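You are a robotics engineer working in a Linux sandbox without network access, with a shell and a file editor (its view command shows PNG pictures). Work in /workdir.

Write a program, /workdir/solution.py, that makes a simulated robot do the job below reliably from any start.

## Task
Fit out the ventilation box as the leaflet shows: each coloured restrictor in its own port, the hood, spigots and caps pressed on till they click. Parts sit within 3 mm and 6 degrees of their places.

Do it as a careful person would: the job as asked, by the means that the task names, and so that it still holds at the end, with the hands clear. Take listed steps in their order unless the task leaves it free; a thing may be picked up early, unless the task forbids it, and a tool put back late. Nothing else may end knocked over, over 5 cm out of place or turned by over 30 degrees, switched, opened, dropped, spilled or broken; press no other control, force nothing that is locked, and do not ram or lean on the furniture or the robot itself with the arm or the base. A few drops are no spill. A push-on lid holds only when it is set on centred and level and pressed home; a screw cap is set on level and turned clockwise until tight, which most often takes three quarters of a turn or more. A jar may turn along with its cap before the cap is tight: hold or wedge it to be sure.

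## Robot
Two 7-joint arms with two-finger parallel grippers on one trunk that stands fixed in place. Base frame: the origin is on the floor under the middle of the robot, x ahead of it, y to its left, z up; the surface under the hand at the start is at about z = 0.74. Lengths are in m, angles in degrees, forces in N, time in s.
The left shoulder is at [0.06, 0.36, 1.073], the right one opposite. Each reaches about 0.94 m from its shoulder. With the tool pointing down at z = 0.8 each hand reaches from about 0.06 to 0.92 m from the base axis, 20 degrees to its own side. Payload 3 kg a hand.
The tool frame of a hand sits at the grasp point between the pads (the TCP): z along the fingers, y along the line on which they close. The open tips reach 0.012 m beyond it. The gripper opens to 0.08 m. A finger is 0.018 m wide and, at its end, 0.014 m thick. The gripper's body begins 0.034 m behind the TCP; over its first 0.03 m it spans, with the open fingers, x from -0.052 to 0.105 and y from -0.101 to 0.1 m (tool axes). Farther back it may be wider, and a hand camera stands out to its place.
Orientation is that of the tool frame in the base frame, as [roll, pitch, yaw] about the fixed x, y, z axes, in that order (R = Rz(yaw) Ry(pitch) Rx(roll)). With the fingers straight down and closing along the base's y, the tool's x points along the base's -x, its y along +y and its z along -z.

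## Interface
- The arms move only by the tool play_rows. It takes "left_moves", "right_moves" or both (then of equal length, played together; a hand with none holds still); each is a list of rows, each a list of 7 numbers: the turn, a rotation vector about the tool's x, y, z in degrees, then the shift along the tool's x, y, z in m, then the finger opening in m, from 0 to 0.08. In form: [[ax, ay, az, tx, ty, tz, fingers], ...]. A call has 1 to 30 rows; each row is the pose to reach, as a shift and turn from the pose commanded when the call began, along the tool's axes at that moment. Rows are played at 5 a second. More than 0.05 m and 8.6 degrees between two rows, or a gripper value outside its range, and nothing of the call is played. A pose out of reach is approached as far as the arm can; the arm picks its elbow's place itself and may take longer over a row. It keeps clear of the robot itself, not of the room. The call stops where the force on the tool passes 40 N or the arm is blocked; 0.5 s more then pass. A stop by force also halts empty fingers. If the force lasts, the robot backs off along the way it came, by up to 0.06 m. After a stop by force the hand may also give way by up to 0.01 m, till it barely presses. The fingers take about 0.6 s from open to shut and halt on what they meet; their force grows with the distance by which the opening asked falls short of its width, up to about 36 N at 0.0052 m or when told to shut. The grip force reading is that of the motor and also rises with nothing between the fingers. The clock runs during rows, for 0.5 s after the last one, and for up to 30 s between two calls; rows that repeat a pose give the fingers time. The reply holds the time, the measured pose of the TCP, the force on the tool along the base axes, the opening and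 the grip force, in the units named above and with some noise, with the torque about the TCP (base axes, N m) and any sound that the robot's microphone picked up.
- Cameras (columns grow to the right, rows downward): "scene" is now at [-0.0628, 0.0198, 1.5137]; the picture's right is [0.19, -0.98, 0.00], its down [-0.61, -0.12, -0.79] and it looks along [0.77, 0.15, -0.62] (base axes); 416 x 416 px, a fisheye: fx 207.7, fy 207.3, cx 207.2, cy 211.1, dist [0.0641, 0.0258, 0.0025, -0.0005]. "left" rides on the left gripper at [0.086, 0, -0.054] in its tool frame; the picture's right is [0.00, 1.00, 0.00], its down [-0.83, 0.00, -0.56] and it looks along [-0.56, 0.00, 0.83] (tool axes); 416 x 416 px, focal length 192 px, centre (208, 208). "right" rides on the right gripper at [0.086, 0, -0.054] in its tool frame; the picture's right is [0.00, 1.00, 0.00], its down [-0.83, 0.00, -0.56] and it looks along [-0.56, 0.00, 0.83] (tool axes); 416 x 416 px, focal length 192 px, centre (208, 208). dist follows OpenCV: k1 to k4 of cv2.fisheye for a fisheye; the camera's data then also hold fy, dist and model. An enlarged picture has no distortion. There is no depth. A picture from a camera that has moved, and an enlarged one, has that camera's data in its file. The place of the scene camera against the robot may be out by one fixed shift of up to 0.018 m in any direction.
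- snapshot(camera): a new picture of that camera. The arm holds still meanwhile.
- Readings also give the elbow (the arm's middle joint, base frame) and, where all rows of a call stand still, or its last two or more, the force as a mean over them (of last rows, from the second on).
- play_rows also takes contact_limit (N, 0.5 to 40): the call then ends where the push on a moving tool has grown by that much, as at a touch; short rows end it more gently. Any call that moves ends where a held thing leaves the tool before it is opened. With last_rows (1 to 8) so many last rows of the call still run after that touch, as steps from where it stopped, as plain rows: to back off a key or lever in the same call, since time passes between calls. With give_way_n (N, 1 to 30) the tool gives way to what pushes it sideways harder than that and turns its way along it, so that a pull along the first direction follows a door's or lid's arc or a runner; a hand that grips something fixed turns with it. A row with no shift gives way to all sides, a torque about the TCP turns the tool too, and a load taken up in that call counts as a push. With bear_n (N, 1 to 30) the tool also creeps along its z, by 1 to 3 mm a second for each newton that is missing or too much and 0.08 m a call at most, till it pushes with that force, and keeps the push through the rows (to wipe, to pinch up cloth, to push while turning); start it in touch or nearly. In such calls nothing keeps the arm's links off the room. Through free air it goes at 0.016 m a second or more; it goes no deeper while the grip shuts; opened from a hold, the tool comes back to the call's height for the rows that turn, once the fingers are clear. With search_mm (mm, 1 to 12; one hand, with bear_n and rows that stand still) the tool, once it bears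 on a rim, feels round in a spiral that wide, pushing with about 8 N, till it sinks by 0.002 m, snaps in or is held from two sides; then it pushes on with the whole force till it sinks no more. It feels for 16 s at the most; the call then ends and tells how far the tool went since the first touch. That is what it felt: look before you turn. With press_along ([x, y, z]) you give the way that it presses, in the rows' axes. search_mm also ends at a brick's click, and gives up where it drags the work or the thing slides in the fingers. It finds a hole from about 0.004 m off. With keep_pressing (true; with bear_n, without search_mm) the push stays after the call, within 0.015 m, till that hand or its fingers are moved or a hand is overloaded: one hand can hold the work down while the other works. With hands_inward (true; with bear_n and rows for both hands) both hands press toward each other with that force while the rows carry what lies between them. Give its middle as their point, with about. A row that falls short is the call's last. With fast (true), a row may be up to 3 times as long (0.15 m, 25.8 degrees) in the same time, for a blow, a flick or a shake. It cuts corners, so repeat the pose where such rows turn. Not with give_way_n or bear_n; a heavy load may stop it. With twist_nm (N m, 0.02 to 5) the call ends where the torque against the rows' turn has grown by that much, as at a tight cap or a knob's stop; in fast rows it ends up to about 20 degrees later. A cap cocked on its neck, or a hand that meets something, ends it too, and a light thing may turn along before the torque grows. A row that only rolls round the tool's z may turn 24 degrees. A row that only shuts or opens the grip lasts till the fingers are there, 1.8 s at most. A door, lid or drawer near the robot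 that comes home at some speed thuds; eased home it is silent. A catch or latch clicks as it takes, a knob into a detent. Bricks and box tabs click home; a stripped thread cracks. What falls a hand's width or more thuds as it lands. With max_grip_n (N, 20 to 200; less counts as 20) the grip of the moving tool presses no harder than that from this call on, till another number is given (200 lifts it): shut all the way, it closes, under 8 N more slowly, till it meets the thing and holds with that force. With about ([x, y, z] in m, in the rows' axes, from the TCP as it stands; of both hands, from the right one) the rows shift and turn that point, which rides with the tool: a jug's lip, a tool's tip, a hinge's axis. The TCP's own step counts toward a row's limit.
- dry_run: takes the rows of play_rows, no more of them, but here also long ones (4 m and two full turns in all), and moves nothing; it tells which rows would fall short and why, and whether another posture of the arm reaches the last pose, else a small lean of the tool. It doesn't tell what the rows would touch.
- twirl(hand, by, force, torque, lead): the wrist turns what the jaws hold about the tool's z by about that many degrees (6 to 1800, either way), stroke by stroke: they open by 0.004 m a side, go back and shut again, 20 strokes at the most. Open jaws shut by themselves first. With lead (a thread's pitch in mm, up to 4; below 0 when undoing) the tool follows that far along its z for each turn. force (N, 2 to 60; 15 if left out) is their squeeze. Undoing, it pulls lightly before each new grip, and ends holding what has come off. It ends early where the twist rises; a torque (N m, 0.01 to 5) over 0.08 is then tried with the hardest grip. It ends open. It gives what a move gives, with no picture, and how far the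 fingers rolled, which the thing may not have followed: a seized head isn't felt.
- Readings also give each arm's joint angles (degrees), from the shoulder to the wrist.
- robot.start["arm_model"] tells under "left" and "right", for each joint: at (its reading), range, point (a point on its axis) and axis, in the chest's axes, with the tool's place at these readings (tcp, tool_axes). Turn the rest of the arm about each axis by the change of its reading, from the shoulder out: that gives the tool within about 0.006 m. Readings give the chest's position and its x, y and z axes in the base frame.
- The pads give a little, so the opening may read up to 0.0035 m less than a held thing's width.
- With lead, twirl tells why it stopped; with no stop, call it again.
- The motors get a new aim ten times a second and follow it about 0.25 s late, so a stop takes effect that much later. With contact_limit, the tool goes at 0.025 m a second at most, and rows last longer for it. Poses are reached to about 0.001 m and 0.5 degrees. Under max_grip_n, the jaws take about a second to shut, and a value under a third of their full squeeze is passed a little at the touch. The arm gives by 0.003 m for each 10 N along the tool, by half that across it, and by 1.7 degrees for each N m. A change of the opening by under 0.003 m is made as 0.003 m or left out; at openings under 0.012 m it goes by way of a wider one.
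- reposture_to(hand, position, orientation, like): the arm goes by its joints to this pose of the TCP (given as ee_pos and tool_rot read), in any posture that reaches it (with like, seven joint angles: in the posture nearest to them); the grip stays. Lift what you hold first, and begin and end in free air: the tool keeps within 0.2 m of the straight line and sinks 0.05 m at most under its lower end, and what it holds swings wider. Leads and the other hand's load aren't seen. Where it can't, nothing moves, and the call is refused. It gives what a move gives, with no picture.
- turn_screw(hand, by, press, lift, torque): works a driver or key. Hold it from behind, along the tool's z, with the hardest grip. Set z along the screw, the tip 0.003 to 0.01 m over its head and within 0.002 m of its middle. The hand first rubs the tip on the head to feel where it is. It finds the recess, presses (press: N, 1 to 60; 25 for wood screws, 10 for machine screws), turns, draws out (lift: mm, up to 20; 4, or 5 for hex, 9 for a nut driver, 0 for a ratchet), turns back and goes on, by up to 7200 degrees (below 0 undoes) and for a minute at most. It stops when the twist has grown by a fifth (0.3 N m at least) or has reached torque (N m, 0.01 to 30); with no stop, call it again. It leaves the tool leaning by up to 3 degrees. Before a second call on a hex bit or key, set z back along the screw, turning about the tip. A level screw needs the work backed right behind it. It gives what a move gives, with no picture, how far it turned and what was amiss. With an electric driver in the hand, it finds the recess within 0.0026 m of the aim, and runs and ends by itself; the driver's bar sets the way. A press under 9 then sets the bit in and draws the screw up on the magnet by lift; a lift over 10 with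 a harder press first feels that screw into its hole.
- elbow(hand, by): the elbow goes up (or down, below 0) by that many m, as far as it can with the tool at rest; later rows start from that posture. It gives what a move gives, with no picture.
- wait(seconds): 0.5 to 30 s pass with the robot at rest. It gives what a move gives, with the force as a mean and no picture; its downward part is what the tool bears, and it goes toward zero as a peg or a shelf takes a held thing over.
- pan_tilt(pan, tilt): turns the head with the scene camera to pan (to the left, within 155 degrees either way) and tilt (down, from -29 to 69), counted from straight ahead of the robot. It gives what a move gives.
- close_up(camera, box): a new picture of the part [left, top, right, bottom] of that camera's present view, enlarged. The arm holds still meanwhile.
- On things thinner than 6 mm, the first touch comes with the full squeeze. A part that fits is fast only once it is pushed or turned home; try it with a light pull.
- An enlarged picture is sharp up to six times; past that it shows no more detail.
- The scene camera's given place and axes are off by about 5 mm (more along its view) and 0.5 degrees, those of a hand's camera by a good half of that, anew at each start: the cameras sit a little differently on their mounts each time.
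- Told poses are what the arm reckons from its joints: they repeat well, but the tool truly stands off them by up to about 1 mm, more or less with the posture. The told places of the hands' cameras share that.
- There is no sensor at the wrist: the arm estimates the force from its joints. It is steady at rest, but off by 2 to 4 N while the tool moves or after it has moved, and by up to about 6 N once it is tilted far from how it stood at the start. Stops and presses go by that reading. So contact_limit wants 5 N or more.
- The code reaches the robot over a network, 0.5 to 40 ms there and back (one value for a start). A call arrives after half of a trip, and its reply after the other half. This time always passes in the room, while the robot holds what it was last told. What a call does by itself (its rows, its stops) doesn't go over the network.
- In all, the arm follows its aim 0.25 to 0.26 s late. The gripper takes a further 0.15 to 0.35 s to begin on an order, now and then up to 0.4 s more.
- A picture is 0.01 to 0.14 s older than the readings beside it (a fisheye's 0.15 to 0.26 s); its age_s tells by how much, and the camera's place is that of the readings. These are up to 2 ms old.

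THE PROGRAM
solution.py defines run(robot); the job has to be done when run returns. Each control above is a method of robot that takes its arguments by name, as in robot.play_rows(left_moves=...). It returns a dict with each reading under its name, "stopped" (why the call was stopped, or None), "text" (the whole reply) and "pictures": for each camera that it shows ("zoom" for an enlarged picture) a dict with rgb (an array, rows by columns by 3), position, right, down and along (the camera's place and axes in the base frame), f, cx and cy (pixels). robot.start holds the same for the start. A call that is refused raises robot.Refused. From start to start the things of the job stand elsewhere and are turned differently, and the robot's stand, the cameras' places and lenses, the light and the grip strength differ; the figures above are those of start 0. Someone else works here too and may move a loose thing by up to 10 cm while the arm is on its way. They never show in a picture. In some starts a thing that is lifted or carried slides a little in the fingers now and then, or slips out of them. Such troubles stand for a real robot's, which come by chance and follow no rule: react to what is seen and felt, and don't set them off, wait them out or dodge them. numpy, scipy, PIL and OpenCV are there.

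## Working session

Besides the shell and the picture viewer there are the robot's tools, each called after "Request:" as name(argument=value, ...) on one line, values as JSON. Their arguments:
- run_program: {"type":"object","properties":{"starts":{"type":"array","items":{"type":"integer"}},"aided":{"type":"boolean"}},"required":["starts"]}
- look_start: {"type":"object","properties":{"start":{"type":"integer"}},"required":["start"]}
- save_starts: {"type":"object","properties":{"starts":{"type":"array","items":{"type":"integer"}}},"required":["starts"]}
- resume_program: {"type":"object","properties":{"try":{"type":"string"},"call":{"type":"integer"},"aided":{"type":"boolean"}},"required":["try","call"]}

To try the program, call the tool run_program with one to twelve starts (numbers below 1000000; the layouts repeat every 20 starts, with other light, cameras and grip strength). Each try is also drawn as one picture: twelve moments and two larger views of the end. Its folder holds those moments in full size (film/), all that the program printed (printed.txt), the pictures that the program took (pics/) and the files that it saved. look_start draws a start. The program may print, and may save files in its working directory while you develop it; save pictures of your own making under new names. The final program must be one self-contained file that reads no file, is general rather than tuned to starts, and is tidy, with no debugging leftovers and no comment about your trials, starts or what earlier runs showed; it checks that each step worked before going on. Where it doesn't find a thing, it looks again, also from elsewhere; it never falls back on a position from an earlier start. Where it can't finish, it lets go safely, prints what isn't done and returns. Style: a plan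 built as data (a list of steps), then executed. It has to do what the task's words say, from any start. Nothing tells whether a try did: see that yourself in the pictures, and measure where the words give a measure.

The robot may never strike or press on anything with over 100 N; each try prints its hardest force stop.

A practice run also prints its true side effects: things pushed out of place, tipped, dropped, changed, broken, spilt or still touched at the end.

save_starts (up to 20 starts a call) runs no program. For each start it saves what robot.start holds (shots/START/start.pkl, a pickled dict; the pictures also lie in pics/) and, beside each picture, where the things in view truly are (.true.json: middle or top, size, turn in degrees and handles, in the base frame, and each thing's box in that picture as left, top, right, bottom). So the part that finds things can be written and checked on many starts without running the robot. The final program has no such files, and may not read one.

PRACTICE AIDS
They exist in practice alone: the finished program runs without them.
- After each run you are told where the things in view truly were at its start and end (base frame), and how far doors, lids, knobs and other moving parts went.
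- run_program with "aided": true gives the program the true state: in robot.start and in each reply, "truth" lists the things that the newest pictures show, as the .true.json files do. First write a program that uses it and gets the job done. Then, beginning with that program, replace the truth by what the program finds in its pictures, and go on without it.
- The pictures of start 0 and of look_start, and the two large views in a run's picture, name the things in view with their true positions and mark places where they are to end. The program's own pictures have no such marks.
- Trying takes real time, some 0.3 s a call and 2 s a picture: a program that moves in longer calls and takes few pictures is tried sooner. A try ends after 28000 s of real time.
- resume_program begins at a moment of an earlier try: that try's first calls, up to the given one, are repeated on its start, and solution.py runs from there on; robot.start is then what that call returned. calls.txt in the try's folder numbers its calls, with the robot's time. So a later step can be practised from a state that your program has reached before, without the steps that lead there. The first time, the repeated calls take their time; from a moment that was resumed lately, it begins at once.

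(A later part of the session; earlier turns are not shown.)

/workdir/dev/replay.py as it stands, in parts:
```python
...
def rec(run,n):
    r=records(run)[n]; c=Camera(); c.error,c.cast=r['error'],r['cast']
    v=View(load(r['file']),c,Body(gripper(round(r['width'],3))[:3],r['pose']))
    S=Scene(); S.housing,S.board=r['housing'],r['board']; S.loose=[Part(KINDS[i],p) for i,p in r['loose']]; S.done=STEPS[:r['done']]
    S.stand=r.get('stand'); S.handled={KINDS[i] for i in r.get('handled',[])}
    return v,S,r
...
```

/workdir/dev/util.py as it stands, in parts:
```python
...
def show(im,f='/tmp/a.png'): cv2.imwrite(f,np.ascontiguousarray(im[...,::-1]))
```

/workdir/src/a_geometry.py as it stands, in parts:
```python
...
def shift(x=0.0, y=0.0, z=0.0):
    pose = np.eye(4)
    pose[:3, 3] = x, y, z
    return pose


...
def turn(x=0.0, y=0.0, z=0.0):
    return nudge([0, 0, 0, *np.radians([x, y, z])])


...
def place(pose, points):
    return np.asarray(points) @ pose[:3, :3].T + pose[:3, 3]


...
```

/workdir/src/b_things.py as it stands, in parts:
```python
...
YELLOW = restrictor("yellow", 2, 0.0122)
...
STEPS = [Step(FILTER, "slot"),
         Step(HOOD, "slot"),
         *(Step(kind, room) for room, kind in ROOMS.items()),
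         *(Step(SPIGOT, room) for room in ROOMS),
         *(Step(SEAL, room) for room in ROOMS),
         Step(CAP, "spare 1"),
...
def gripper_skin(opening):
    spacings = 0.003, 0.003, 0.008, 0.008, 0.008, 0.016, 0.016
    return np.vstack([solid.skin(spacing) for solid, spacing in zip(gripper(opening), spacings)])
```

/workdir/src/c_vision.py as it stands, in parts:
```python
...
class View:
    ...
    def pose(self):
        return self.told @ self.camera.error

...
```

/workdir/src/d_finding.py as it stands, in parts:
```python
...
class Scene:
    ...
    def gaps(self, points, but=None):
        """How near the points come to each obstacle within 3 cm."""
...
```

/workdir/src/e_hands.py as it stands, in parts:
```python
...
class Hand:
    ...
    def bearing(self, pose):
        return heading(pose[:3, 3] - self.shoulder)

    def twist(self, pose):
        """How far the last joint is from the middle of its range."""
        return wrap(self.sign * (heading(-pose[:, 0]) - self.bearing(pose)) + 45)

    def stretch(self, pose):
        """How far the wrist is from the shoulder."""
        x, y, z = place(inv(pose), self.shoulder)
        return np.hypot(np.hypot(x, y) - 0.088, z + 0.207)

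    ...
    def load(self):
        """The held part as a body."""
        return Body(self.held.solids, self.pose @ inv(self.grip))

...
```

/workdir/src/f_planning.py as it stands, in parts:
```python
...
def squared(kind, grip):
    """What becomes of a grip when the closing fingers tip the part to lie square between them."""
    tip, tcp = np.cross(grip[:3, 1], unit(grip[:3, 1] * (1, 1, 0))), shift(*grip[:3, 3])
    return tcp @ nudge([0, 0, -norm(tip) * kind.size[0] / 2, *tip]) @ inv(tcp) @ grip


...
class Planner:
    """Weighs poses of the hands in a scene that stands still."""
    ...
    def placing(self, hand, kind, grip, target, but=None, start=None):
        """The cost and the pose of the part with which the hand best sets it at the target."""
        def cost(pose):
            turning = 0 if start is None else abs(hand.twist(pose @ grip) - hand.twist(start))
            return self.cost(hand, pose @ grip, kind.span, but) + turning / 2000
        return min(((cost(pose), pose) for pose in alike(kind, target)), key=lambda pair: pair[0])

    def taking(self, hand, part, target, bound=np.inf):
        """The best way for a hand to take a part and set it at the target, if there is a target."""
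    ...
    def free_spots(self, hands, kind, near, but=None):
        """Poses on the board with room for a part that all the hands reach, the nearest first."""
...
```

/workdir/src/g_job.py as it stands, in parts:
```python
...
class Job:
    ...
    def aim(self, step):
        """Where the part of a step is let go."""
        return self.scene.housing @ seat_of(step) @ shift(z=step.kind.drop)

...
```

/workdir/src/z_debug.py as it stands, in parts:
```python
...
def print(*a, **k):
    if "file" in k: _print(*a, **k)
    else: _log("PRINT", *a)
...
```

Request:
run_program(starts=[178,162,172,176,163,171,164,169,170,177])

```text
start 178: the program ran to its end; ended at 675 s after 496 calls; force stops 1, the hardest at 48 N; side effects: none; picture: runs/030_start178/film.png
truly, at the start (base frame, m): air distribution housing middle [0.588, 0.095, 0.793], turned -92.0 degrees; pleated filter middle [0.591, 0.345, 0.785], turned -92.0 degrees; green flow restrictor middle [0.394, 0.18, 0.76], turned 54.0 degrees; yellow flow restrictor middle [0.642, -0.134, 0.76], turned 172.0 degrees; red flow restrictor middle [0.451, 0.255, 0.76], turned 73.0 degrees; yellow flow restrictor middle [0.436, 0.026, 0.76], turned 31.0 degrees; blue duct seal middle [0.524, -0.223, 0.754], turned -92.0 degrees; blue duct seal middle [0.516, -0.335, 0.754], turned 21.0 degrees; blue duct seal middle [0.601, -0.214, 0.754], turned -11.0 degrees; blue duct seal middle [0.633, -0.311, 0.754], turned -63.0 degrees; orange filter hood middle [0.619, 0.495, 0.759], turned -169.0 degrees; black duct spigot middle [0.438, -0.079, 0.774], turned 17.0 degrees; black duct spigot middle [0.414, -0.216, 0.774], turned 53.0 degrees; black duct spigot middle [0.38, -0.323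, 0.774], turned -143.0 degrees; black duct spigot middle [0.526, -0.138, 0.774], turned -92.0 degrees; white blanking cap middle [0.451, 0.33, 0.757], turned -92.0 degrees
truly, at the end (base frame, m): air distribution housing middle [0.589, 0.095, 0.793], turned -92.0 degrees; yellow flow restrictor middle [0.543, 0.047, 0.84], turned 88.0 degrees; blue duct seal middle [0.543, 0.047, 0.848], turned -62.0 degrees; blue duct seal middle [0.546, 0.131, 0.848], turned -89.0 degrees; blue duct seal middle [0.629, -0.04, 0.848], turned -31.0 degrees; orange filter hood middle [0.592, 0.202, 0.84], turned -92.0 degrees; black duct spigot middle [0.543, 0.047, 0.854], turned 14.0 degrees; black duct spigot middle [0.628, -0.041, 0.854], turned 58.0 degrees; black duct spigot middle [0.634, 0.129, 0.854], turned -103.0 degrees; black duct spigot middle [0.546, 0.132, 0.854], turned -109.0 degrees; white blanking cap middle [0.631, 0.044, 0.837], turned -107.0 degrees; white blanking cap middle [0.54, -0.038, 0.837], turned 113.0 degrees
done 16

start 162: the program ran to its end; ended at 624 s after 474 calls; force stops 0; side effects: none; picture: runs/030_start162/film.png
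truly, at the start (base frame, m): air distribution housing middle [0.612, 0.183, 0.793], turned -90.0 degrees; pleated filter middle [0.605, 0.433, 0.785], turned -90.0 degrees; green flow restrictor middle [0.455, 0.177, 0.76], turned -10.0 degrees; yellow flow restrictor middle [0.658, -0.027, 0.76], turned 92.0 degrees; red flow restrictor middle [0.435, 0.288, 0.76], turned -73.0 degrees; yellow flow restrictor middle [0.415, 0.105, 0.76], turned 89.0 degrees; blue duct seal middle [0.542, -0.17, 0.754], turned 94.0 degrees; blue duct seal middle [0.55, -0.256, 0.754], turned 11.0 degrees; blue duct seal middle [0.634, -0.118, 0.754], turned 179.0 degrees; blue duct seal middle [0.642, -0.266, 0.754], turned 69.0 degrees; orange filter hood middle [0.601, 0.528, 0.759], turned 77.0 degrees; black duct spigot middle [0.42, 0.0, 0.774], turned -23.0 degrees; black duct spigot middle [0.468, -0.138, 0.774], turned -90.0 degrees; black duct spigot middle [0.459, -0.21, 0.774], turned 89.0 degrees; black duct spigot middle [0.558, -0.053, 0.774], turned -90.0 degrees; white blanking cap middle [0.47, 0.364, 0.757], turned 95.0 degrees
truly, at the end (base frame, m): air distribution housing middle [0.611, 0.183, 0.793], turned -90.0 degrees; yellow flow restrictor middle [0.568, 0.133, 0.84], turned 89.0 degrees; blue duct seal middle [0.657, 0.048, 0.848], turned 40.0 degrees; blue duct seal middle [0.568, 0.133, 0.848], turned -110.0 degrees; orange filter hood middle [0.61, 0.29, 0.84], turned 90.0 degrees; black duct spigot middle [0.655, 0.218, 0.854], turned 5.0 degrees; black duct spigot middle [0.656, 0.048, 0.854], turned -88.0 degrees; black duct spigot middle [0.567, 0.217, 0.854], turned 134.0 degrees; black duct spigot middle [0.568, 0.132, 0.854], turned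 -75.0 degrees; white blanking cap middle [0.568, 0.047, 0.837], turned 46.0 degrees; white blanking cap middle [0.656, 0.133, 0.837], turned 57.0 degrees
done 16

start 172: the program ran to its end; ended at 588 s after 431 calls; force stops 0; side effects: none; picture: runs/030_start172/film.png
truly, at the start (base frame, m): air distribution housing middle [0.487, 0.039, 0.793], turned -88.0 degrees; pleated filter middle [0.472, 0.289, 0.785], turned -88.0 degrees; green flow restrictor middle [0.28, 0.106, 0.76], turned 175.0 degrees; yellow flow restrictor middle [0.545, -0.197, 0.76], turned -30.0 degrees; red flow restrictor middle [0.327, 0.274, 0.76], turned 152.0 degrees; yellow flow restrictor middle [0.321, 0.015, 0.76], turned -21.0 degrees; blue duct seal middle [0.445, -0.283, 0.754], turned -88.0 degrees; blue duct seal middle [0.448, -0.368, 0.754], turned -88.0 degrees; blue duct seal middle [0.535, -0.279, 0.754], turned -88.0 degrees; blue duct seal middle [0.538, -0.364, 0.754], turned -88.0 degrees; orange filter hood middle [0.38, 0.454, 0.759], turned -26.0 degrees; black duct spigot middle [0.356, -0.14, 0.774], turned 1.0 degrees; black duct spigot middle [0.355, -0.286, 0.774], turned -88.0 degrees; black duct spigot middle [0.365, -0.389, 0.774], turned 19.0 degrees; black duct spigot middle [0.442, -0.198, 0.774], turned -88.0 degrees; white blanking cap middle [0.482, 0.403, 0.757], turned -158.0 degrees
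truly, at the end (base frame, m): air distribution housing middle [0.487, 0.039, 0.793], turned -88.0 degrees; yellow flow restrictor middle [0.446, -0.012, 0.84], turned -85.0 degrees; yellow flow restrictor middle [0.537, -0.094, 0.84], turned -87.0 degrees; blue duct seal middle [0.446, -0.012, 0.848], turned -23.0 degrees; blue duct seal middle [0.441, 0.072, 0.848], turned -33.0 degrees; blue duct seal middle [0.536, -0.094, 0.848], turned -55.0 degrees; orange filter hood middle [0.483, 0.146, 0.84], turned -88.0 degrees; black duct spigot middle [0.445, -0.012, 0.854], turned 7.0 degrees; black duct spigot middle [0.442, 0.073, 0.854], turned -53.0 degrees; black duct spigot middle [0.53, 0.076, 0.854], turned 69.0 degrees; black duct spigot middle [0.537, -0.094, 0.854], turned -77.0 degrees; white blanking cap middle [0.533, -0.009, 0.837], turned -171.0 degrees; white blanking cap middle [0.449, -0.097, 0.837], turned -133.0 degrees
done 16

start 176: the program ran to its end; ended at 601 s after 450 calls; force stops 0; side effects: none; picture: runs/030_start176/film.png
truly, at the start (base frame, m): air distribution housing middle [0.584, 0.15, 0.793], turned -92.0 degrees; pleated filter middle [0.586, 0.4, 0.785], turned -92.0 degrees; green flow restrictor middle [0.413, 0.229, 0.76], turned -7.0 degrees; yellow flow restrictor middle [0.597, -0.082, 0.76], turned -17.0 degrees; red flow restrictor middle [0.438, 0.284, 0.76], turned -92.0 degrees; yellow flow restrictor middle [0.414, 0.117, 0.76], turned -42.0 degrees; blue duct seal middle [0.435, -0.166, 0.754], turned 44.0 degrees; blue duct seal middle [0.518, -0.253, 0.754], turned -92.0 degrees; blue duct seal middle [0.61, -0.17, 0.754], turned -92.0 degrees; blue duct seal middle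 [0.625, -0.254, 0.754], turned -44.0 degrees; orange filter hood middle [0.63, 0.535, 0.759], turned -158.0 degrees; black duct spigot middle [0.432, -0.081, 0.774], turned -92.0 degrees; black duct spigot middle [0.402, 0.011, 0.774], turned 110.0 degrees; black duct spigot middle [0.428, -0.25, 0.774], turned -92.0 degrees; black duct spigot middle [0.516, -0.076, 0.774], turned -20.0 degrees; white blanking cap middle [0.401, 0.41, 0.757], turned -162.0 degrees
truly, at the end (base frame, m): air distribution housing middle [0.584, 0.15, 0.793], turned -92.0 degrees; yellow flow restrictor middle [0.538, 0.102, 0.84], turned -92.0 degrees; blue duct seal middle [0.539, 0.101, 0.848], turned 73.0 degrees; blue duct seal middle [0.625, 0.014, 0.848], turned -22.0 degrees; orange filter hood middle [0.587, 0.257, 0.84], turned -92.0 degrees; black duct spigot middle [0.624, 0.014, 0.854], turned -96.0 degrees; black duct spigot middle [0.629, 0.184, 0.854], turned 127.0 degrees; black duct spigot middle [0.539, 0.102, 0.854], turned -62.0 degrees; black duct spigot middle [0.541, 0.187, 0.854], turned 31.0 degrees; white blanking cap middle [0.627, 0.099, 0.837], turned 166.0 degrees; white blanking cap middle [0.536, 0.017, 0.837], turned 53.0 degrees
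done 16

start 163: the program ran to its end; ended at 687 s after 504 calls; force stops 0; side effects: none; picture: runs/030_start163/film.png
truly, at the start (base frame, m): air distribution housing middle [0.782, 0.246, 0.793], turned -175.0 degrees; pleated filter middle [0.651, 0.378, 0.785], turned -89.0 degrees; green flow restrictor middle [0.495, 0.257, 0.76], turned -84.0 degrees; yellow flow restrictor middle [0.473, 0.105, 0.76], turned -168.0 degrees; red flow restrictor middle [0.665, 0.511, 0.76], turned 17.0 degrees; yellow flow restrictor middle [0.476, 0.177, 0.76], turned -106.0 degrees; blue duct seal middle [0.503, 0.012, 0.754], turned -82.0 degrees; blue duct seal middle [0.579, -0.332, 0.752], turned 108.0 degrees; blue duct seal middle [0.686, 0.024, 0.754], turned 173.0 degrees; blue duct seal middle [0.735, -0.299, 0.754], turned -71.0 degrees; orange filter hood middle [0.554, 0.45, 0.759], turned 120.0 degrees; black duct spigot middle [0.499, -0.11, 0.774], turned -124.0 degrees; black duct spigot middle [0.524, -0.195, 0.774], turned -89.0 degrees; black duct spigot middle [0.476, -0.284, 0.774], turned -6.0 degrees; black duct spigot middle [0.666, -0.093, 0.774], turned -92.0 degrees; white blanking cap middle [0.512, 0.355, 0.757], turned -89.0 degrees
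truly, at the end (base frame, m): air distribution housing middle [0.746, 0.256, 0.793], turned -174.0 degrees; blue duct seal middle [0.617, 0.199, 0.848], turned -59.0 degrees; blue duct seal middle [0.693, 0.296, 0.848], turned 31.0 degrees; blue duct seal middle [0.785, 0.217, 0.848], turned -173.0 degrees; orange filter hood middle [0.853, 0.267, 0.84], turned -174.0 degrees; black duct spigot middle [0.616, 0.199, 0.854], turned -89.0 degrees; black duct spigot middle [0.692, 0.295, 0.854], turned -50.0 degrees; black duct spigot middle [0.777, 0.304, 0.854], turned 89.0 degrees; black duct spigot middle [0.785, 0.216, 0.854], turned -69.0 degrees; white blanking cap middle [0.607, 0.287, 0.837], turned -58.0 degrees; white blanking cap middle [0.701, 0.208, 0.837], turned -79.0 degrees
done 16

start 171: the program ran to its end; ended at 640 s after 470 calls; force stops 0; side effects: none; picture: runs/030_start171/film.png
truly, at the start (base frame, m): air distribution housing middle [0.656, 0.209, 0.793], turned -5.0 degrees; pleated filter middle [0.589, 0.363, 0.785], turned -93.0 degrees; green flow restrictor middle [0.497, 0.453, 0.76], turned 83.0 degrees; yellow flow restrictor middle [0.408, 0.008, 0.76], turned 14.0 degrees; red flow restrictor middle [0.437, 0.251, 0.76], turned -93.0 degrees; yellow flow restrictor middle [0.436, 0.071, 0.76], turned -159.0 degrees; blue duct seal middle [0.508, -0.204, 0.754], turned -93.0 degrees; blue duct seal middle [0.504, -0.289, 0.754], turned -93.0 degrees; blue duct seal middle [0.625, -0.185, 0.754], turned -81.0 degrees; blue duct seal middle [0.581, -0.279, 0.754], turned -90.0 degrees; orange filter hood middle [0.654, 0.513, 0.759], turned 72.0 degrees; black duct spigot middle [0.388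, -0.074, 0.774], turned -119.0 degrees; black duct spigot middle [0.418, -0.199, 0.774], turned -93.0 degrees; black duct spigot middle [0.385, -0.339, 0.771], turned 138.0 degrees; black duct spigot middle [0.486, -0.113, 0.774], turned 132.0 degrees; white blanking cap middle [0.422, 0.353, 0.757], turned -160.0 degrees
truly, at the end (base frame, m): air distribution housing middle [0.656, 0.209, 0.793], turned -5.0 degrees; yellow flow restrictor middle [0.701, 0.161, 0.84], turned -4.0 degrees; blue duct seal middle [0.795, 0.24, 0.848], turned -45.0 degrees; blue duct seal middle [0.702, 0.162, 0.848], turned -51.0 degrees; blue duct seal middle [0.616, 0.169, 0.848], turned -11.0 degrees; orange filter hood middle [0.549, 0.219, 0.84], turned -5.0 degrees; black duct spigot middle [0.794, 0.241, 0.854], turned -72.0 degrees; black duct spigot middle [0.701, 0.161, 0.854], turned -51.0 degrees; black duct spigot middle [0.617, 0.169, 0.854], turned 165.0 degrees; black duct spigot middle [0.625, 0.257, 0.854], turned 164.0 degrees; white blanking cap middle [0.709, 0.249, 0.837], turned -98.0 degrees; white blanking cap middle [0.786, 0.153, 0.837], turned 4.0 degrees
done 16

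start 164: the program ran to its end; ended at 612 s after 446 calls; force stops 0; side effects: none; picture: runs/030_start164/film.png
truly, at the start (base frame, m): air distribution housing middle [0.576, -0.039, 0.793], turned -92.0 degrees; pleated filter middle [0.582, 0.211, 0.785], turned -92.0 degrees; green flow restrictor middle [0.387, -0.187, 0.76], turned -124.0 degrees; yellow flow restrictor middle [0.422, -0.127, 0.76], turned -92.0 degrees; red flow restrictor middle [0.405, 0.113, 0.76], turned -32.0 degrees; yellow flow restrictor middle [0.399, -0.064, 0.76], turned -65.0 degrees; blue duct seal middle [0.508, -0.356, 0.754], turned -92.0 degrees; blue duct seal middle [0.504, -0.441, 0.754], turned -92.0 degrees; blue duct seal middle [0.581, -0.372, 0.754], turned 179.0 degrees; blue duct seal middle [0.594, -0.445, 0.754], turned -92.0 degrees; orange filter hood middle [0.412, 0.318, 0.759], turned -159.0 degrees; black duct spigot middle [0.612, -0.276, 0.774], turned 108.0 degrees; black duct spigot middle [0.418, -0.352, 0.774], turned -92.0 degrees; black duct spigot middle [0.376, -0.484, 0.773], turned 30.0 degrees; black duct spigot middle [0.511, -0.271, 0.774], turned -92.0 degrees; white blanking cap middle [0.546, 0.297, 0.757], turned 10.0 degrees
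truly, at the end (base frame, m): air distribution housing middle [0.576, -0.039, 0.793], turned -92.0 degrees; blue duct seal middle [0.529, -0.087, 0.848], turned -49.0 degrees; blue duct seal middle [0.614, -0.176, 0.848], turned -156.0 degrees; blue duct seal middle [0.533, -0.002, 0.848], turned -49.0 degrees; orange filter hood middle [0.581, 0.068, 0.84], turned -92.0 degrees; black duct spigot middle [0.534, -0.002, 0.854], turned 143.0 degrees; black duct spigot middle [0.622, -0.006, 0.854], turned -58.0 degrees; black duct spigot middle [0.614, -0.176, 0.854], turned 67.0 degrees; black duct spigot middle [0.53, -0.087, 0.854], turned -78.0 degrees; white blanking cap middle [0.618, -0.091, 0.837], turned 14.0 degrees; white blanking cap middle [0.527, -0.172, 0.837], turned -104.0 degrees
done 16

start 169: the program ran to its end; ended at 585 s after 444 calls; force stops 0; side effects: none; picture: runs/030_start169/film.png
truly, at the start (base frame, m): air distribution housing middle [0.657, 0.152, 0.793], turned -91.0 degrees; pleated filter middle [0.658, 0.402, 0.785], turned -91.0 degrees; green flow restrictor middle [0.489, 0.279, 0.76], turned -81.0 degrees; yellow flow restrictor middle [0.46, 0.037, 0.76], turned 88.0 degrees; red flow restrictor middle [0.594, 0.474, 0.76], turned 160.0 degrees; yellow flow restrictor middle [0.503, 0.198, 0.76], turned -46.0 degrees; blue duct seal middle [0.594, -0.167, 0.754], turned -91.0 degrees; blue duct seal middle [0.592, -0.252, 0.754], turned -91.0 degrees; blue duct seal middle [0.675, -0.127, 0.754], turned 11.0 degrees; blue duct seal middle [0.692, -0.27, 0.754], turned 152.0 degrees; orange filter hood middle [0.68, 0.506, 0.759], turned -162.0 degrees; black duct spigot middle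 [0.507, -0.079, 0.774], turned -91.0 degrees; black duct spigot middle [0.505, -0.164, 0.774], turned -91.0 degrees; black duct spigot middle [0.453, -0.293, 0.771], turned -165.0 degrees; black duct spigot middle [0.597, -0.082, 0.774], turned -91.0 degrees; white blanking cap middle [0.538, 0.394, 0.757], turned 18.0 degrees
truly, at the end (base frame, m): air distribution housing middle [0.657, 0.152, 0.793], turned -91.0 degrees; blue duct seal middle [0.698, 0.016, 0.848], turned -68.0 degrees; blue duct seal middle [0.611, 0.103, 0.848], turned 38.0 degrees; orange filter hood middle [0.66, 0.259, 0.84], turned -91.0 degrees; black duct spigot middle [0.702, 0.186, 0.854], turned -59.0 degrees; black duct spigot middle [0.612, 0.103, 0.854], turned -66.0 degrees; black duct spigot middle [0.698, 0.016, 0.854], turned -144.0 degrees; black duct spigot middle [0.614, 0.188, 0.854], turned -26.0 degrees; white blanking cap middle [0.7, 0.101, 0.837], turned -15.0 degrees; white blanking cap middle [0.61, 0.018, 0.837], turned -115.0 degrees
done 16

start 170: the program ran to its end; ended at 610 s after 453 calls; force stops 0; side effects: none; picture: runs/030_start170/film.png
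truly, at the start (base frame, m): air distribution housing middle [0.676, 0.073, 0.793], turned -91.0 degrees; pleated filter middle [0.677, 0.323, 0.785], turned -91.0 degrees; green flow restrictor middle [0.527, 0.132, 0.76], turned -91.0 degrees; yellow flow restrictor middle [0.487, 0.002, 0.76], turned -174.0 degrees; red flow restrictor middle [0.529, 0.207, 0.76], turned -91.0 degrees; yellow flow restrictor middle [0.526, 0.057, 0.76], turned -91.0 degrees; blue duct seal middle [0.614, -0.245, 0.754], turned -91.0 degrees; blue duct seal middle [0.612, -0.33, 0.754], turned -91.0 degrees; blue duct seal middle [0.704, -0.247, 0.754], turned -91.0 degrees; blue duct seal middle [0.702, -0.332, 0.754], turned -91.0 degrees; orange filter hood middle [0.51, 0.411, 0.759], turned -177.0 degrees; black duct spigot middle [0.709, -0.148, 0.774], turned -94.0 degrees; black duct spigot middle [0.504, -0.272, 0.774], turned 43.0 degrees; black duct spigot middle [0.526, -0.383, 0.771], turned 131.0 degrees; black duct spigot middle [0.506, -0.133, 0.774], turned 30.0 degrees; white blanking cap middle [0.613, 0.478, 0.757], turned 58.0 degrees
truly, at the end (base frame, m): air distribution housing middle [0.676, 0.073, 0.793], turned -91.0 degrees; yellow flow restrictor middle [0.632, 0.024, 0.84], turned -91.0 degrees; blue duct seal middle [0.718, -0.063, 0.848], turned -75.0 degrees; blue duct seal middle [0.631, 0.024, 0.848], turned -68.0 degrees; orange filter hood middle [0.678, 0.18, 0.84], turned -91.0 degrees; black duct spigot middle [0.631, 0.024, 0.854], turned -77.0 degrees; black duct spigot middle [0.717, -0.063, 0.854], turned 59.0 degrees; black duct spigot middle [0.633, 0.109, 0.854], turned -171.0 degrees; black duct spigot middle [0.721,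 0.107, 0.854], turned 37.0 degrees; white blanking cap middle [0.719, 0.022, 0.837], turned 30.0 degrees; white blanking cap middle [0.629, -0.061, 0.837], turned -146.0 degrees
done 16

start 177: the program ran to its end; ended at 634 s after 474 calls; force stops 0; side effects: none; picture: runs/030_start177/film.png
truly, at the start (base frame, m): air distribution housing middle [0.615, 0.038, 0.793], turned -92.0 degrees; pleated filter middle [0.618, 0.288, 0.785], turned -92.0 degrees; green flow restrictor middle [0.463, 0.199, 0.76], turned -136.0 degrees; yellow flow restrictor middle [0.479, -0.069, 0.76], turned -9.0 degrees; red flow restrictor middle [0.407, -0.047, 0.76], turned 12.0 degrees; yellow flow restrictor middle [0.465, 0.023, 0.76], turned -92.0 degrees; blue duct seal middle [0.55, -0.28, 0.754], turned -92.0 degrees; blue duct seal middle [0.542, -0.395, 0.754], turned 91.0 degrees; blue duct seal middle [0.679, -0.257, 0.754], turned 179.0 degrees; blue duct seal middle [0.652, -0.419, 0.752], turned -28.0 degrees; orange filter hood middle [0.585, 0.439, 0.759], turned 7.0 degrees; black duct spigot middle [0.425, -0.19, 0.774], turned 164.0 degrees; black duct spigot middle [0.47, -0.284, 0.774], turned 18.0 degrees; black duct spigot middle [0.457, -0.362, 0.774], turned -92.0 degrees; black duct spigot middle [0.553, -0.195, 0.774], turned -92.0 degrees; white blanking cap middle [0.473, 0.37, 0.757], turned 30.0 degrees
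truly, at the end (base frame, m): air distribution housing middle [0.615, 0.038, 0.793], turned -92.0 degrees; yellow flow restrictor middle [0.569, -0.011, 0.84], turned -93.0 degrees; blue duct seal middle [0.655, -0.099, 0.848], turned 122.0 degrees; blue duct seal middle [0.57, -0.011, 0.848], turned 8.0 degrees; orange filter hood middle [0.619, 0.145, 0.84], turned 88.0 degrees; black duct spigot middle [0.66, 0.071, 0.854], turned 172.0 degrees; black duct spigot middle [0.655, -0.098, 0.854], turned 25.0 degrees; black duct spigot middle [0.57, -0.011, 0.854], turned -57.0 degrees; black duct spigot middle [0.572, 0.074, 0.854], turned -104.0 degrees; white blanking cap middle [0.567, -0.096, 0.837], turned -4.0 degrees; white blanking cap middle [0.658, -0.013, 0.837], turned -3.0 degrees
done 16
```

```bash
cd /workdir; python dev/summ.py 030 1200; cat /tmp/mc2.txt; pgrep -f mc.py; ls runs/030_start178 runs/030_start178/film; grep -n -B8 -A8 "stopped" runs/030_start178/log.txt | cut -c1-220 | head -50
```

```text
== 030_start162 hood slot#43 feels 5; #242 spigot at bed 2: the fingers did not close on the spigot; #276 spigot at study: the spigot is not where it was; #325 sits  0.04/0.15 F; #337 pushed 1.5 lean 0; seal lounge#302 feels 3; 624.1 END cpu 87 done 16 
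== 030_start163 nearer 45.7 -> 8.4 [ 35.  -13.8   0.3  -0. ; #63 None stopped row 4 (left hand): the held thing left the tool; #63 hood at slot: the hood slipped out of the fingers; #148 bar -4; #345 sits  0.02/0.15 F; #353 pushed 1.1 lean 1; seal bed 1#325 feels 3; seal bed 2#354 feels 5; seal study#397 feels 5; 686.8 END cpu 89 done 16 
== 030_start164 611.8 END cpu 81 done 16 
== 030_start169 585.0 END cpu 86 done 16 
== 030_start170 #103 None stopped row 4 (right hand): the held thing left the too; #103 yellow at bed 1: the yellow slipped out of the fingers; #245 spigot at bed 2: the spigot is not where it was; #274 elbow; 609.9 END cpu 79 done 16 
== 030_start171 #34 grip 0.49,0.81 [ 0.2 0.4 9.5 -0.2 0.5 0.5]; #74 green at lounge: the fingers did not close on the green; #84 green at lounge: the green is not where it was; #163 elbow; #442 grip 0.59,0.92,0.94 [-0.1 0.1 0.2 0.1 3.6 0. ]; cap spare 2#415 feels 5; 639.9 END cpu 86 done 16 
== 030_start172 #96 bar -4; #228 None stopped row 4 (right hand): the held thing left the too; #228 spigot at bed 2: the spigot slipped out of the fingers; #336 sits  0.02/0.15 F; #344 pushed 1.6 lean 0; seal bed 2#315 feels 3; 587.6 END cpu 83 done 16 
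== 030_start176 #165 red at study: the fingers did not close on the red; #175 red at study: the red is not where it was; 600.9 END cpu 85 done 16 
== 030_start177 #106 yellow at bed 1: the fingers did not close on the yellow; #117 yellow at bed 1: the yellow is not where it was; #203 elbow; #328 sits  0.03/0.15 F; #338 pushed 1.2 lean 0; seal lounge#304 feels 3; 633.6 END cpu 91 done 16 
== 030_start178 #124 bar -11; yellow bed 1#100 feels 3; #151 None stopped row 10 (right hand): the force on the tool pass; #183 elbow; yellow bed 2#135 feels 4; #211 elbow; #219 None stopped row 4 (right hand): the held thing left the too; #219 spigot at lounge: the spigot slipped out of the fingers; #358 sits  0.03/0.15 F; #366 pushed 1.0 lean 0; seal bed 1#335 feels 3; #398 None stopped row 7 (right hand): the held thing left the too; #398 seal at study: the seal slipped out of the fingers; 674.6 END cpu 92 done 16 
183 107 ('red rest', 'study', 'Xinf/inf', inf, (-0.16, 0.1), 0.56)
203 38 ('red rest', 'study', 'd', 3.3, (-0.16, 0.03), 0.56)
214 19 ('spigot', 'study', 'd', 4.3, (0.01, -0.21), 0.78)
231 18 ('yellow r', 'bed 2', 'r', 6.7, (0.01, -0.07), 0.65)
243 39 ('yellow r', 'bed 2', 'Xinf/inf', inf, (-0.16, 0.16), 0.56) ('red rest', 'study', 'Xinf/inf', inf, (-0.15, 0.22), 0.56)
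250 27 ('red rest', 'study', 'd', 4.6, (-0.2, 0.09), 0.35)
263 26 ('green re', 'lounge', 'd', 3.8, (-0.01, -0.01), 0.71) ('cap', 'spare 2', 'Xinf/inf', inf, (-0.17, 0.18), 0.55)
264 21 ('yellow r', 'bed 2', 'r', 5.4, (-0.19, -0.1), 0.48)
281 15 ('spigot', 'study', 'd', 4.2, (0.01, -0.22), 0.74)
303 25 ('hood', 'slot', 'd', 4.2, (-0.01, 0.32), 0.7) ('green re', 'lounge', 'Xinf/inf', inf, (-0.16, 0.09), 0.56)
7107
7117
7118
runs/030_start178:
calls.txt
film
film.png
log.txt
pics
printed.txt
solution.py
views.pkl

runs/030_start178/film:
00_0s.png
01_28s.png
02_89s.png
03_111s.png
04_138s.png
05_174s.png
06_229s.png
07_286s.png
08_354s.png
09_437s.png
10_569s.png
11_675s.png
60- 188.7   closed 0.0108
61- 194.9   #135 bar -1
62- 194.9 STEP #135 yellow restrictor bed 2
63- 194.9  #135 take right cost 3.4 lean 15 [ 643. -133.  749.] relay
64- 211.0   #142 measure 0.90/0.32 [-0.1 -0.1  0.4] slant 0 vs truth 
65- 217.1   #145 feel from [ 0.1 -0.3] to [ 0.4 -0.   0.5] F [-0.3 -0.4 -0.3]
66- 218.4   closed 0.0106
67- 219.8   w 0.0106 twist -55 q [  0  36  18 119 -29  14 -81]
68: 228.8    #151 heard None stopped row 10 (right hand): the force on the tool passed
69- 228.8   #151 feel from [0.8 0.6] to [-0.1 -0.7 12.8] F [-1.2  0.3  0. ]
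70- 231.2  #153 take left cost 0.8 lean 0 [429.  52. 748.] 
71- 243.9   #160 measure 0.90/0.31 [1.4 0.4 1.1] slant 0 vs truth 
72- 248.8   #163 feel from [ 0.  -0.9] to [-0.2 -0.2  0.3] F [-2.2 -1.8  1. ]
73- 250.2   closed 0.0108
74- 251.5   w 0.0108 twist 79 q [-89 -30 134 137  48  30   0]
75- 254.5   #168 grip 0.91 [ 0.9  0.9  0.2 -0.1  0.   0. ] w 0.0108 vs truth 
76- 254.5   #168 track 0.87/1.39 [-0.5 -0.7 -0.8 -0.  -0.1 -0. ] z -0.8
--
96- 302.1   #205 sits 0.80/0.06 [ 0.9 -0.3  0.3  0.1 -0.8 -0.4] True vs truth  
97- 304.8   #208 bar -3
98- 314.6   #211 elbow left [  87   27 -128  127   22   71  -52] [-15 -16 -17 128  -5  67 -30]
99- 314.6 STEP #211 spigot lounge
100- 314.6  #211 take right cost 0.2 lean 0 [ 415. -215.  749.] 
101- 320.0   #214 measure 0.98/0.20 [-0.5 -0.2  0.2] slant 0 vs truth 
102- 325.3   #217 feel from [0.4 0.2] to [ 0.4 -0.1  0.4] F [-2.  -0.4 -0.2]
103- 327.1   closed 0.0475
104: 328.4    #219 heard None stopped row 4 (right hand): the held thing left the tool;
105- 328.4 PRINT spigot at lounge: the spigot slipped out of the fingers
106- 328.4 STEP #219 spigot lounge
107- 332.1   #222 discover ['spi'] missing []
108- 332.1  #222 take right cost 0.2 lean 0 [ 383. -320.  749.] 
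109- 335.9   #225 measure 0.92/0.20 [-2.  -2.1 -0. ] slant 0 vs truth 
110- 341.2   #228 feel from [0.3 0.5] to [ 0.3 -0.3  0.5] F [-1.3 -0.7 -0.1]
111- 343.1   closed 0.0480
112- 344.4   w 0.0480 twist 43 q [ -3   0  10 169   0  12  -2]
--
199- 527.9   #384 feel from [ 0.1 -0.3] to [ 0.1 -0.4  0.2] F [-2.2 -0.9 -0.4]
200- 530.3   #387 sits 0.93/0.15 [ 0.  -0.1  0.   0.1 -0.2  0.3] True vs truth  
201- 530.3 STEP #387 seal study
202- 530.3  #387 take right cost 1.0 lean 0 [ 517. -334.  749.] 
203- 535.8   #391 measure 0.99/0.28 [-0.2  0.1  0.2] slant 0 vs truth 
204- 540.4   #394 feel from [-0.  -0.4] to [ 0.3  0.3 -0.8] F [-1.7  0.4  1.3]
205- 541.7   closed 0.0043
206- 543.0   w 0.0043 twist 8 q [-19  19  20 147 -23  16 -20]
207: 546.6    #398 heard None stopped row 7 (right hand): the held thing left the tool;
208- 546.6 PRINT seal at study: the seal slipped out of the fingers
209- 546.6 STEP #398 seal study
210- 549.2   #400 discover ['sea'] missing []
211- 549.2  #400 take right cost 1.1 lean 0 [ 562. -139.  749.] 
212- 553.5   #403 measure 0.92/0.28 [0.  0.1 0.3] slant 0 vs truth 
```

View /workdir/runs/030_start178/film.png

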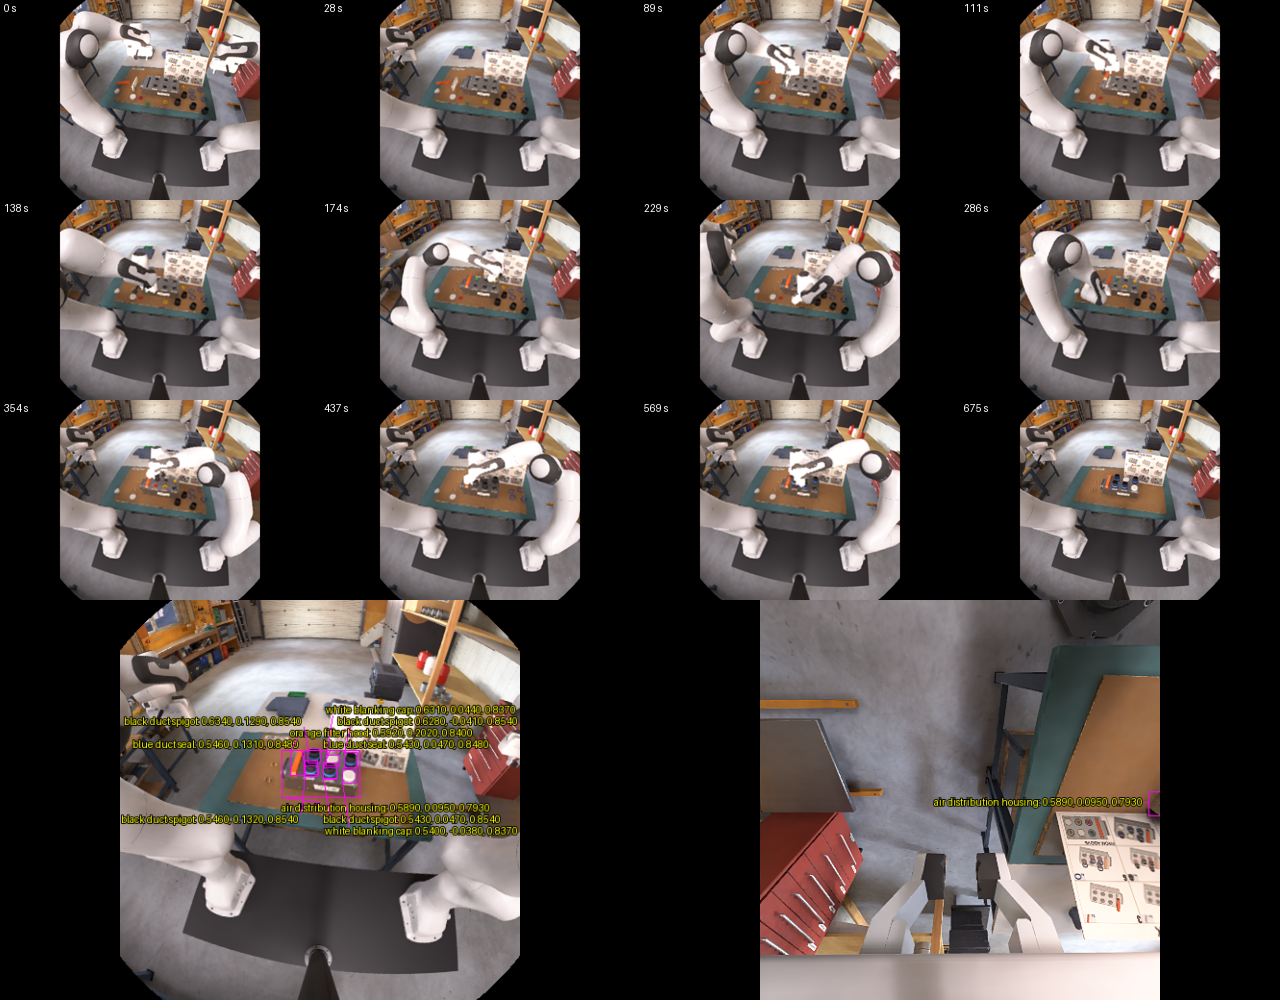

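```bash
cd /workdir && sed -n '144,154p' runs/030_start178/calls.txt; cat runs/030_start178/printed.txt | head; python - <<'E'
import sys; sys.path.insert(0,'/workdir/dev')
from replay import *
im=cv2.imread('runs/030_start178/film/06_229s.png')[...,::-1]; print(im.shape)
h,w=im.shape[:2]
show(cv2.resize(np.ascontiguousarray(im[int(h*.2):int(h*.7),int(w*.25):int(w*.75)]),None,fx=4,fy=4,interpolation=cv2.INTER_CUBIC))
class Rb: start=pickle.load(open('/workdir/shots/7/start.pkl','rb'))
v,S,r=rec('030_start178',142); J=Job(Rb); J.scene=S; h=J.hands[1]; h.pose=r['pose']; part=[p for p in S.loose if p.kind is YELLOW][0]
c=Planner(S).taking(h,part,None); print(c.cost,c.grip); h.pose=shift(z=.03)@part.pose@c.grip; h.held=YELLOW; h.grip=squared(YELLOW,c.grip); print(h.grip); S.loose.remove(part)
P=Planner(S); tgt=J.aim(STEPS[4]); cost,first,hands=None,None,[h,min(J.hands,key=lambda h:norm(tgt[:3,3]-h.shoulder))]
spots=list(itertools.islice(P.free_spots(hands,YELLOW,tgt[:3,3]),80))
for k,s in enumerate(spots[:30]):
    o=[P.placing(h,YELLOW,h.grip,s@turn(z=y),start=h.pose) for y in (0,90)]
    print(k,s[:2,3],[round(float(c),2) for c,_ in o])
    if min(c for c,_ in o)<1.5:
        g=[p for c,p in o if c<1.5][0]@h.grip; print(g, 1000*S.gaps(place(g,gripper_skin(YELLOW.span))), h.stretch(g),h.twist(g),h.bearing(g)); break
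E
```

```text
144 215.0 s play_rows
145 217.1 s play_rows
146 218.4 s play_rows
147 219.8 s play_rows
148 221.8 s play_rows
149 225.0 s play_rows
150 226.3 s play_rows
151 228.8 s play_rows
152 229.9 s play_rows
153 231.2 s play_rows
154 233.2 s play_rows
done 16
(400, 640, 3)
3.3555822032612728 [[-0.64  0.74 -0.2   0.  ]
 [ 0.77  0.62 -0.17  0.  ]
 [-0.   -0.26 -0.97  0.03]
 [ 0.    0.    0.    1.  ]]
[[-0.64  0.77 -0.    0.  ]
 [ 0.77  0.64 -0.    0.  ]
 [-0.   -0.   -1.    0.02]
 [ 0.    0.    0.    1.  ]]
0 [0.43 0.05] [inf, inf]
1 [0.43 0.03] [inf, inf]
2 [0.43 0.07] [inf, inf]
3 [0.43 0.01] [inf, inf]
4 [0.43 0.09] [inf, inf]
5 [0.43 0.11] [inf, inf]
6 [0.43 0.13] [inf, inf]
7 [0.43 0.15] [inf, inf]
8 [0.43 0.17] [inf, inf]
```

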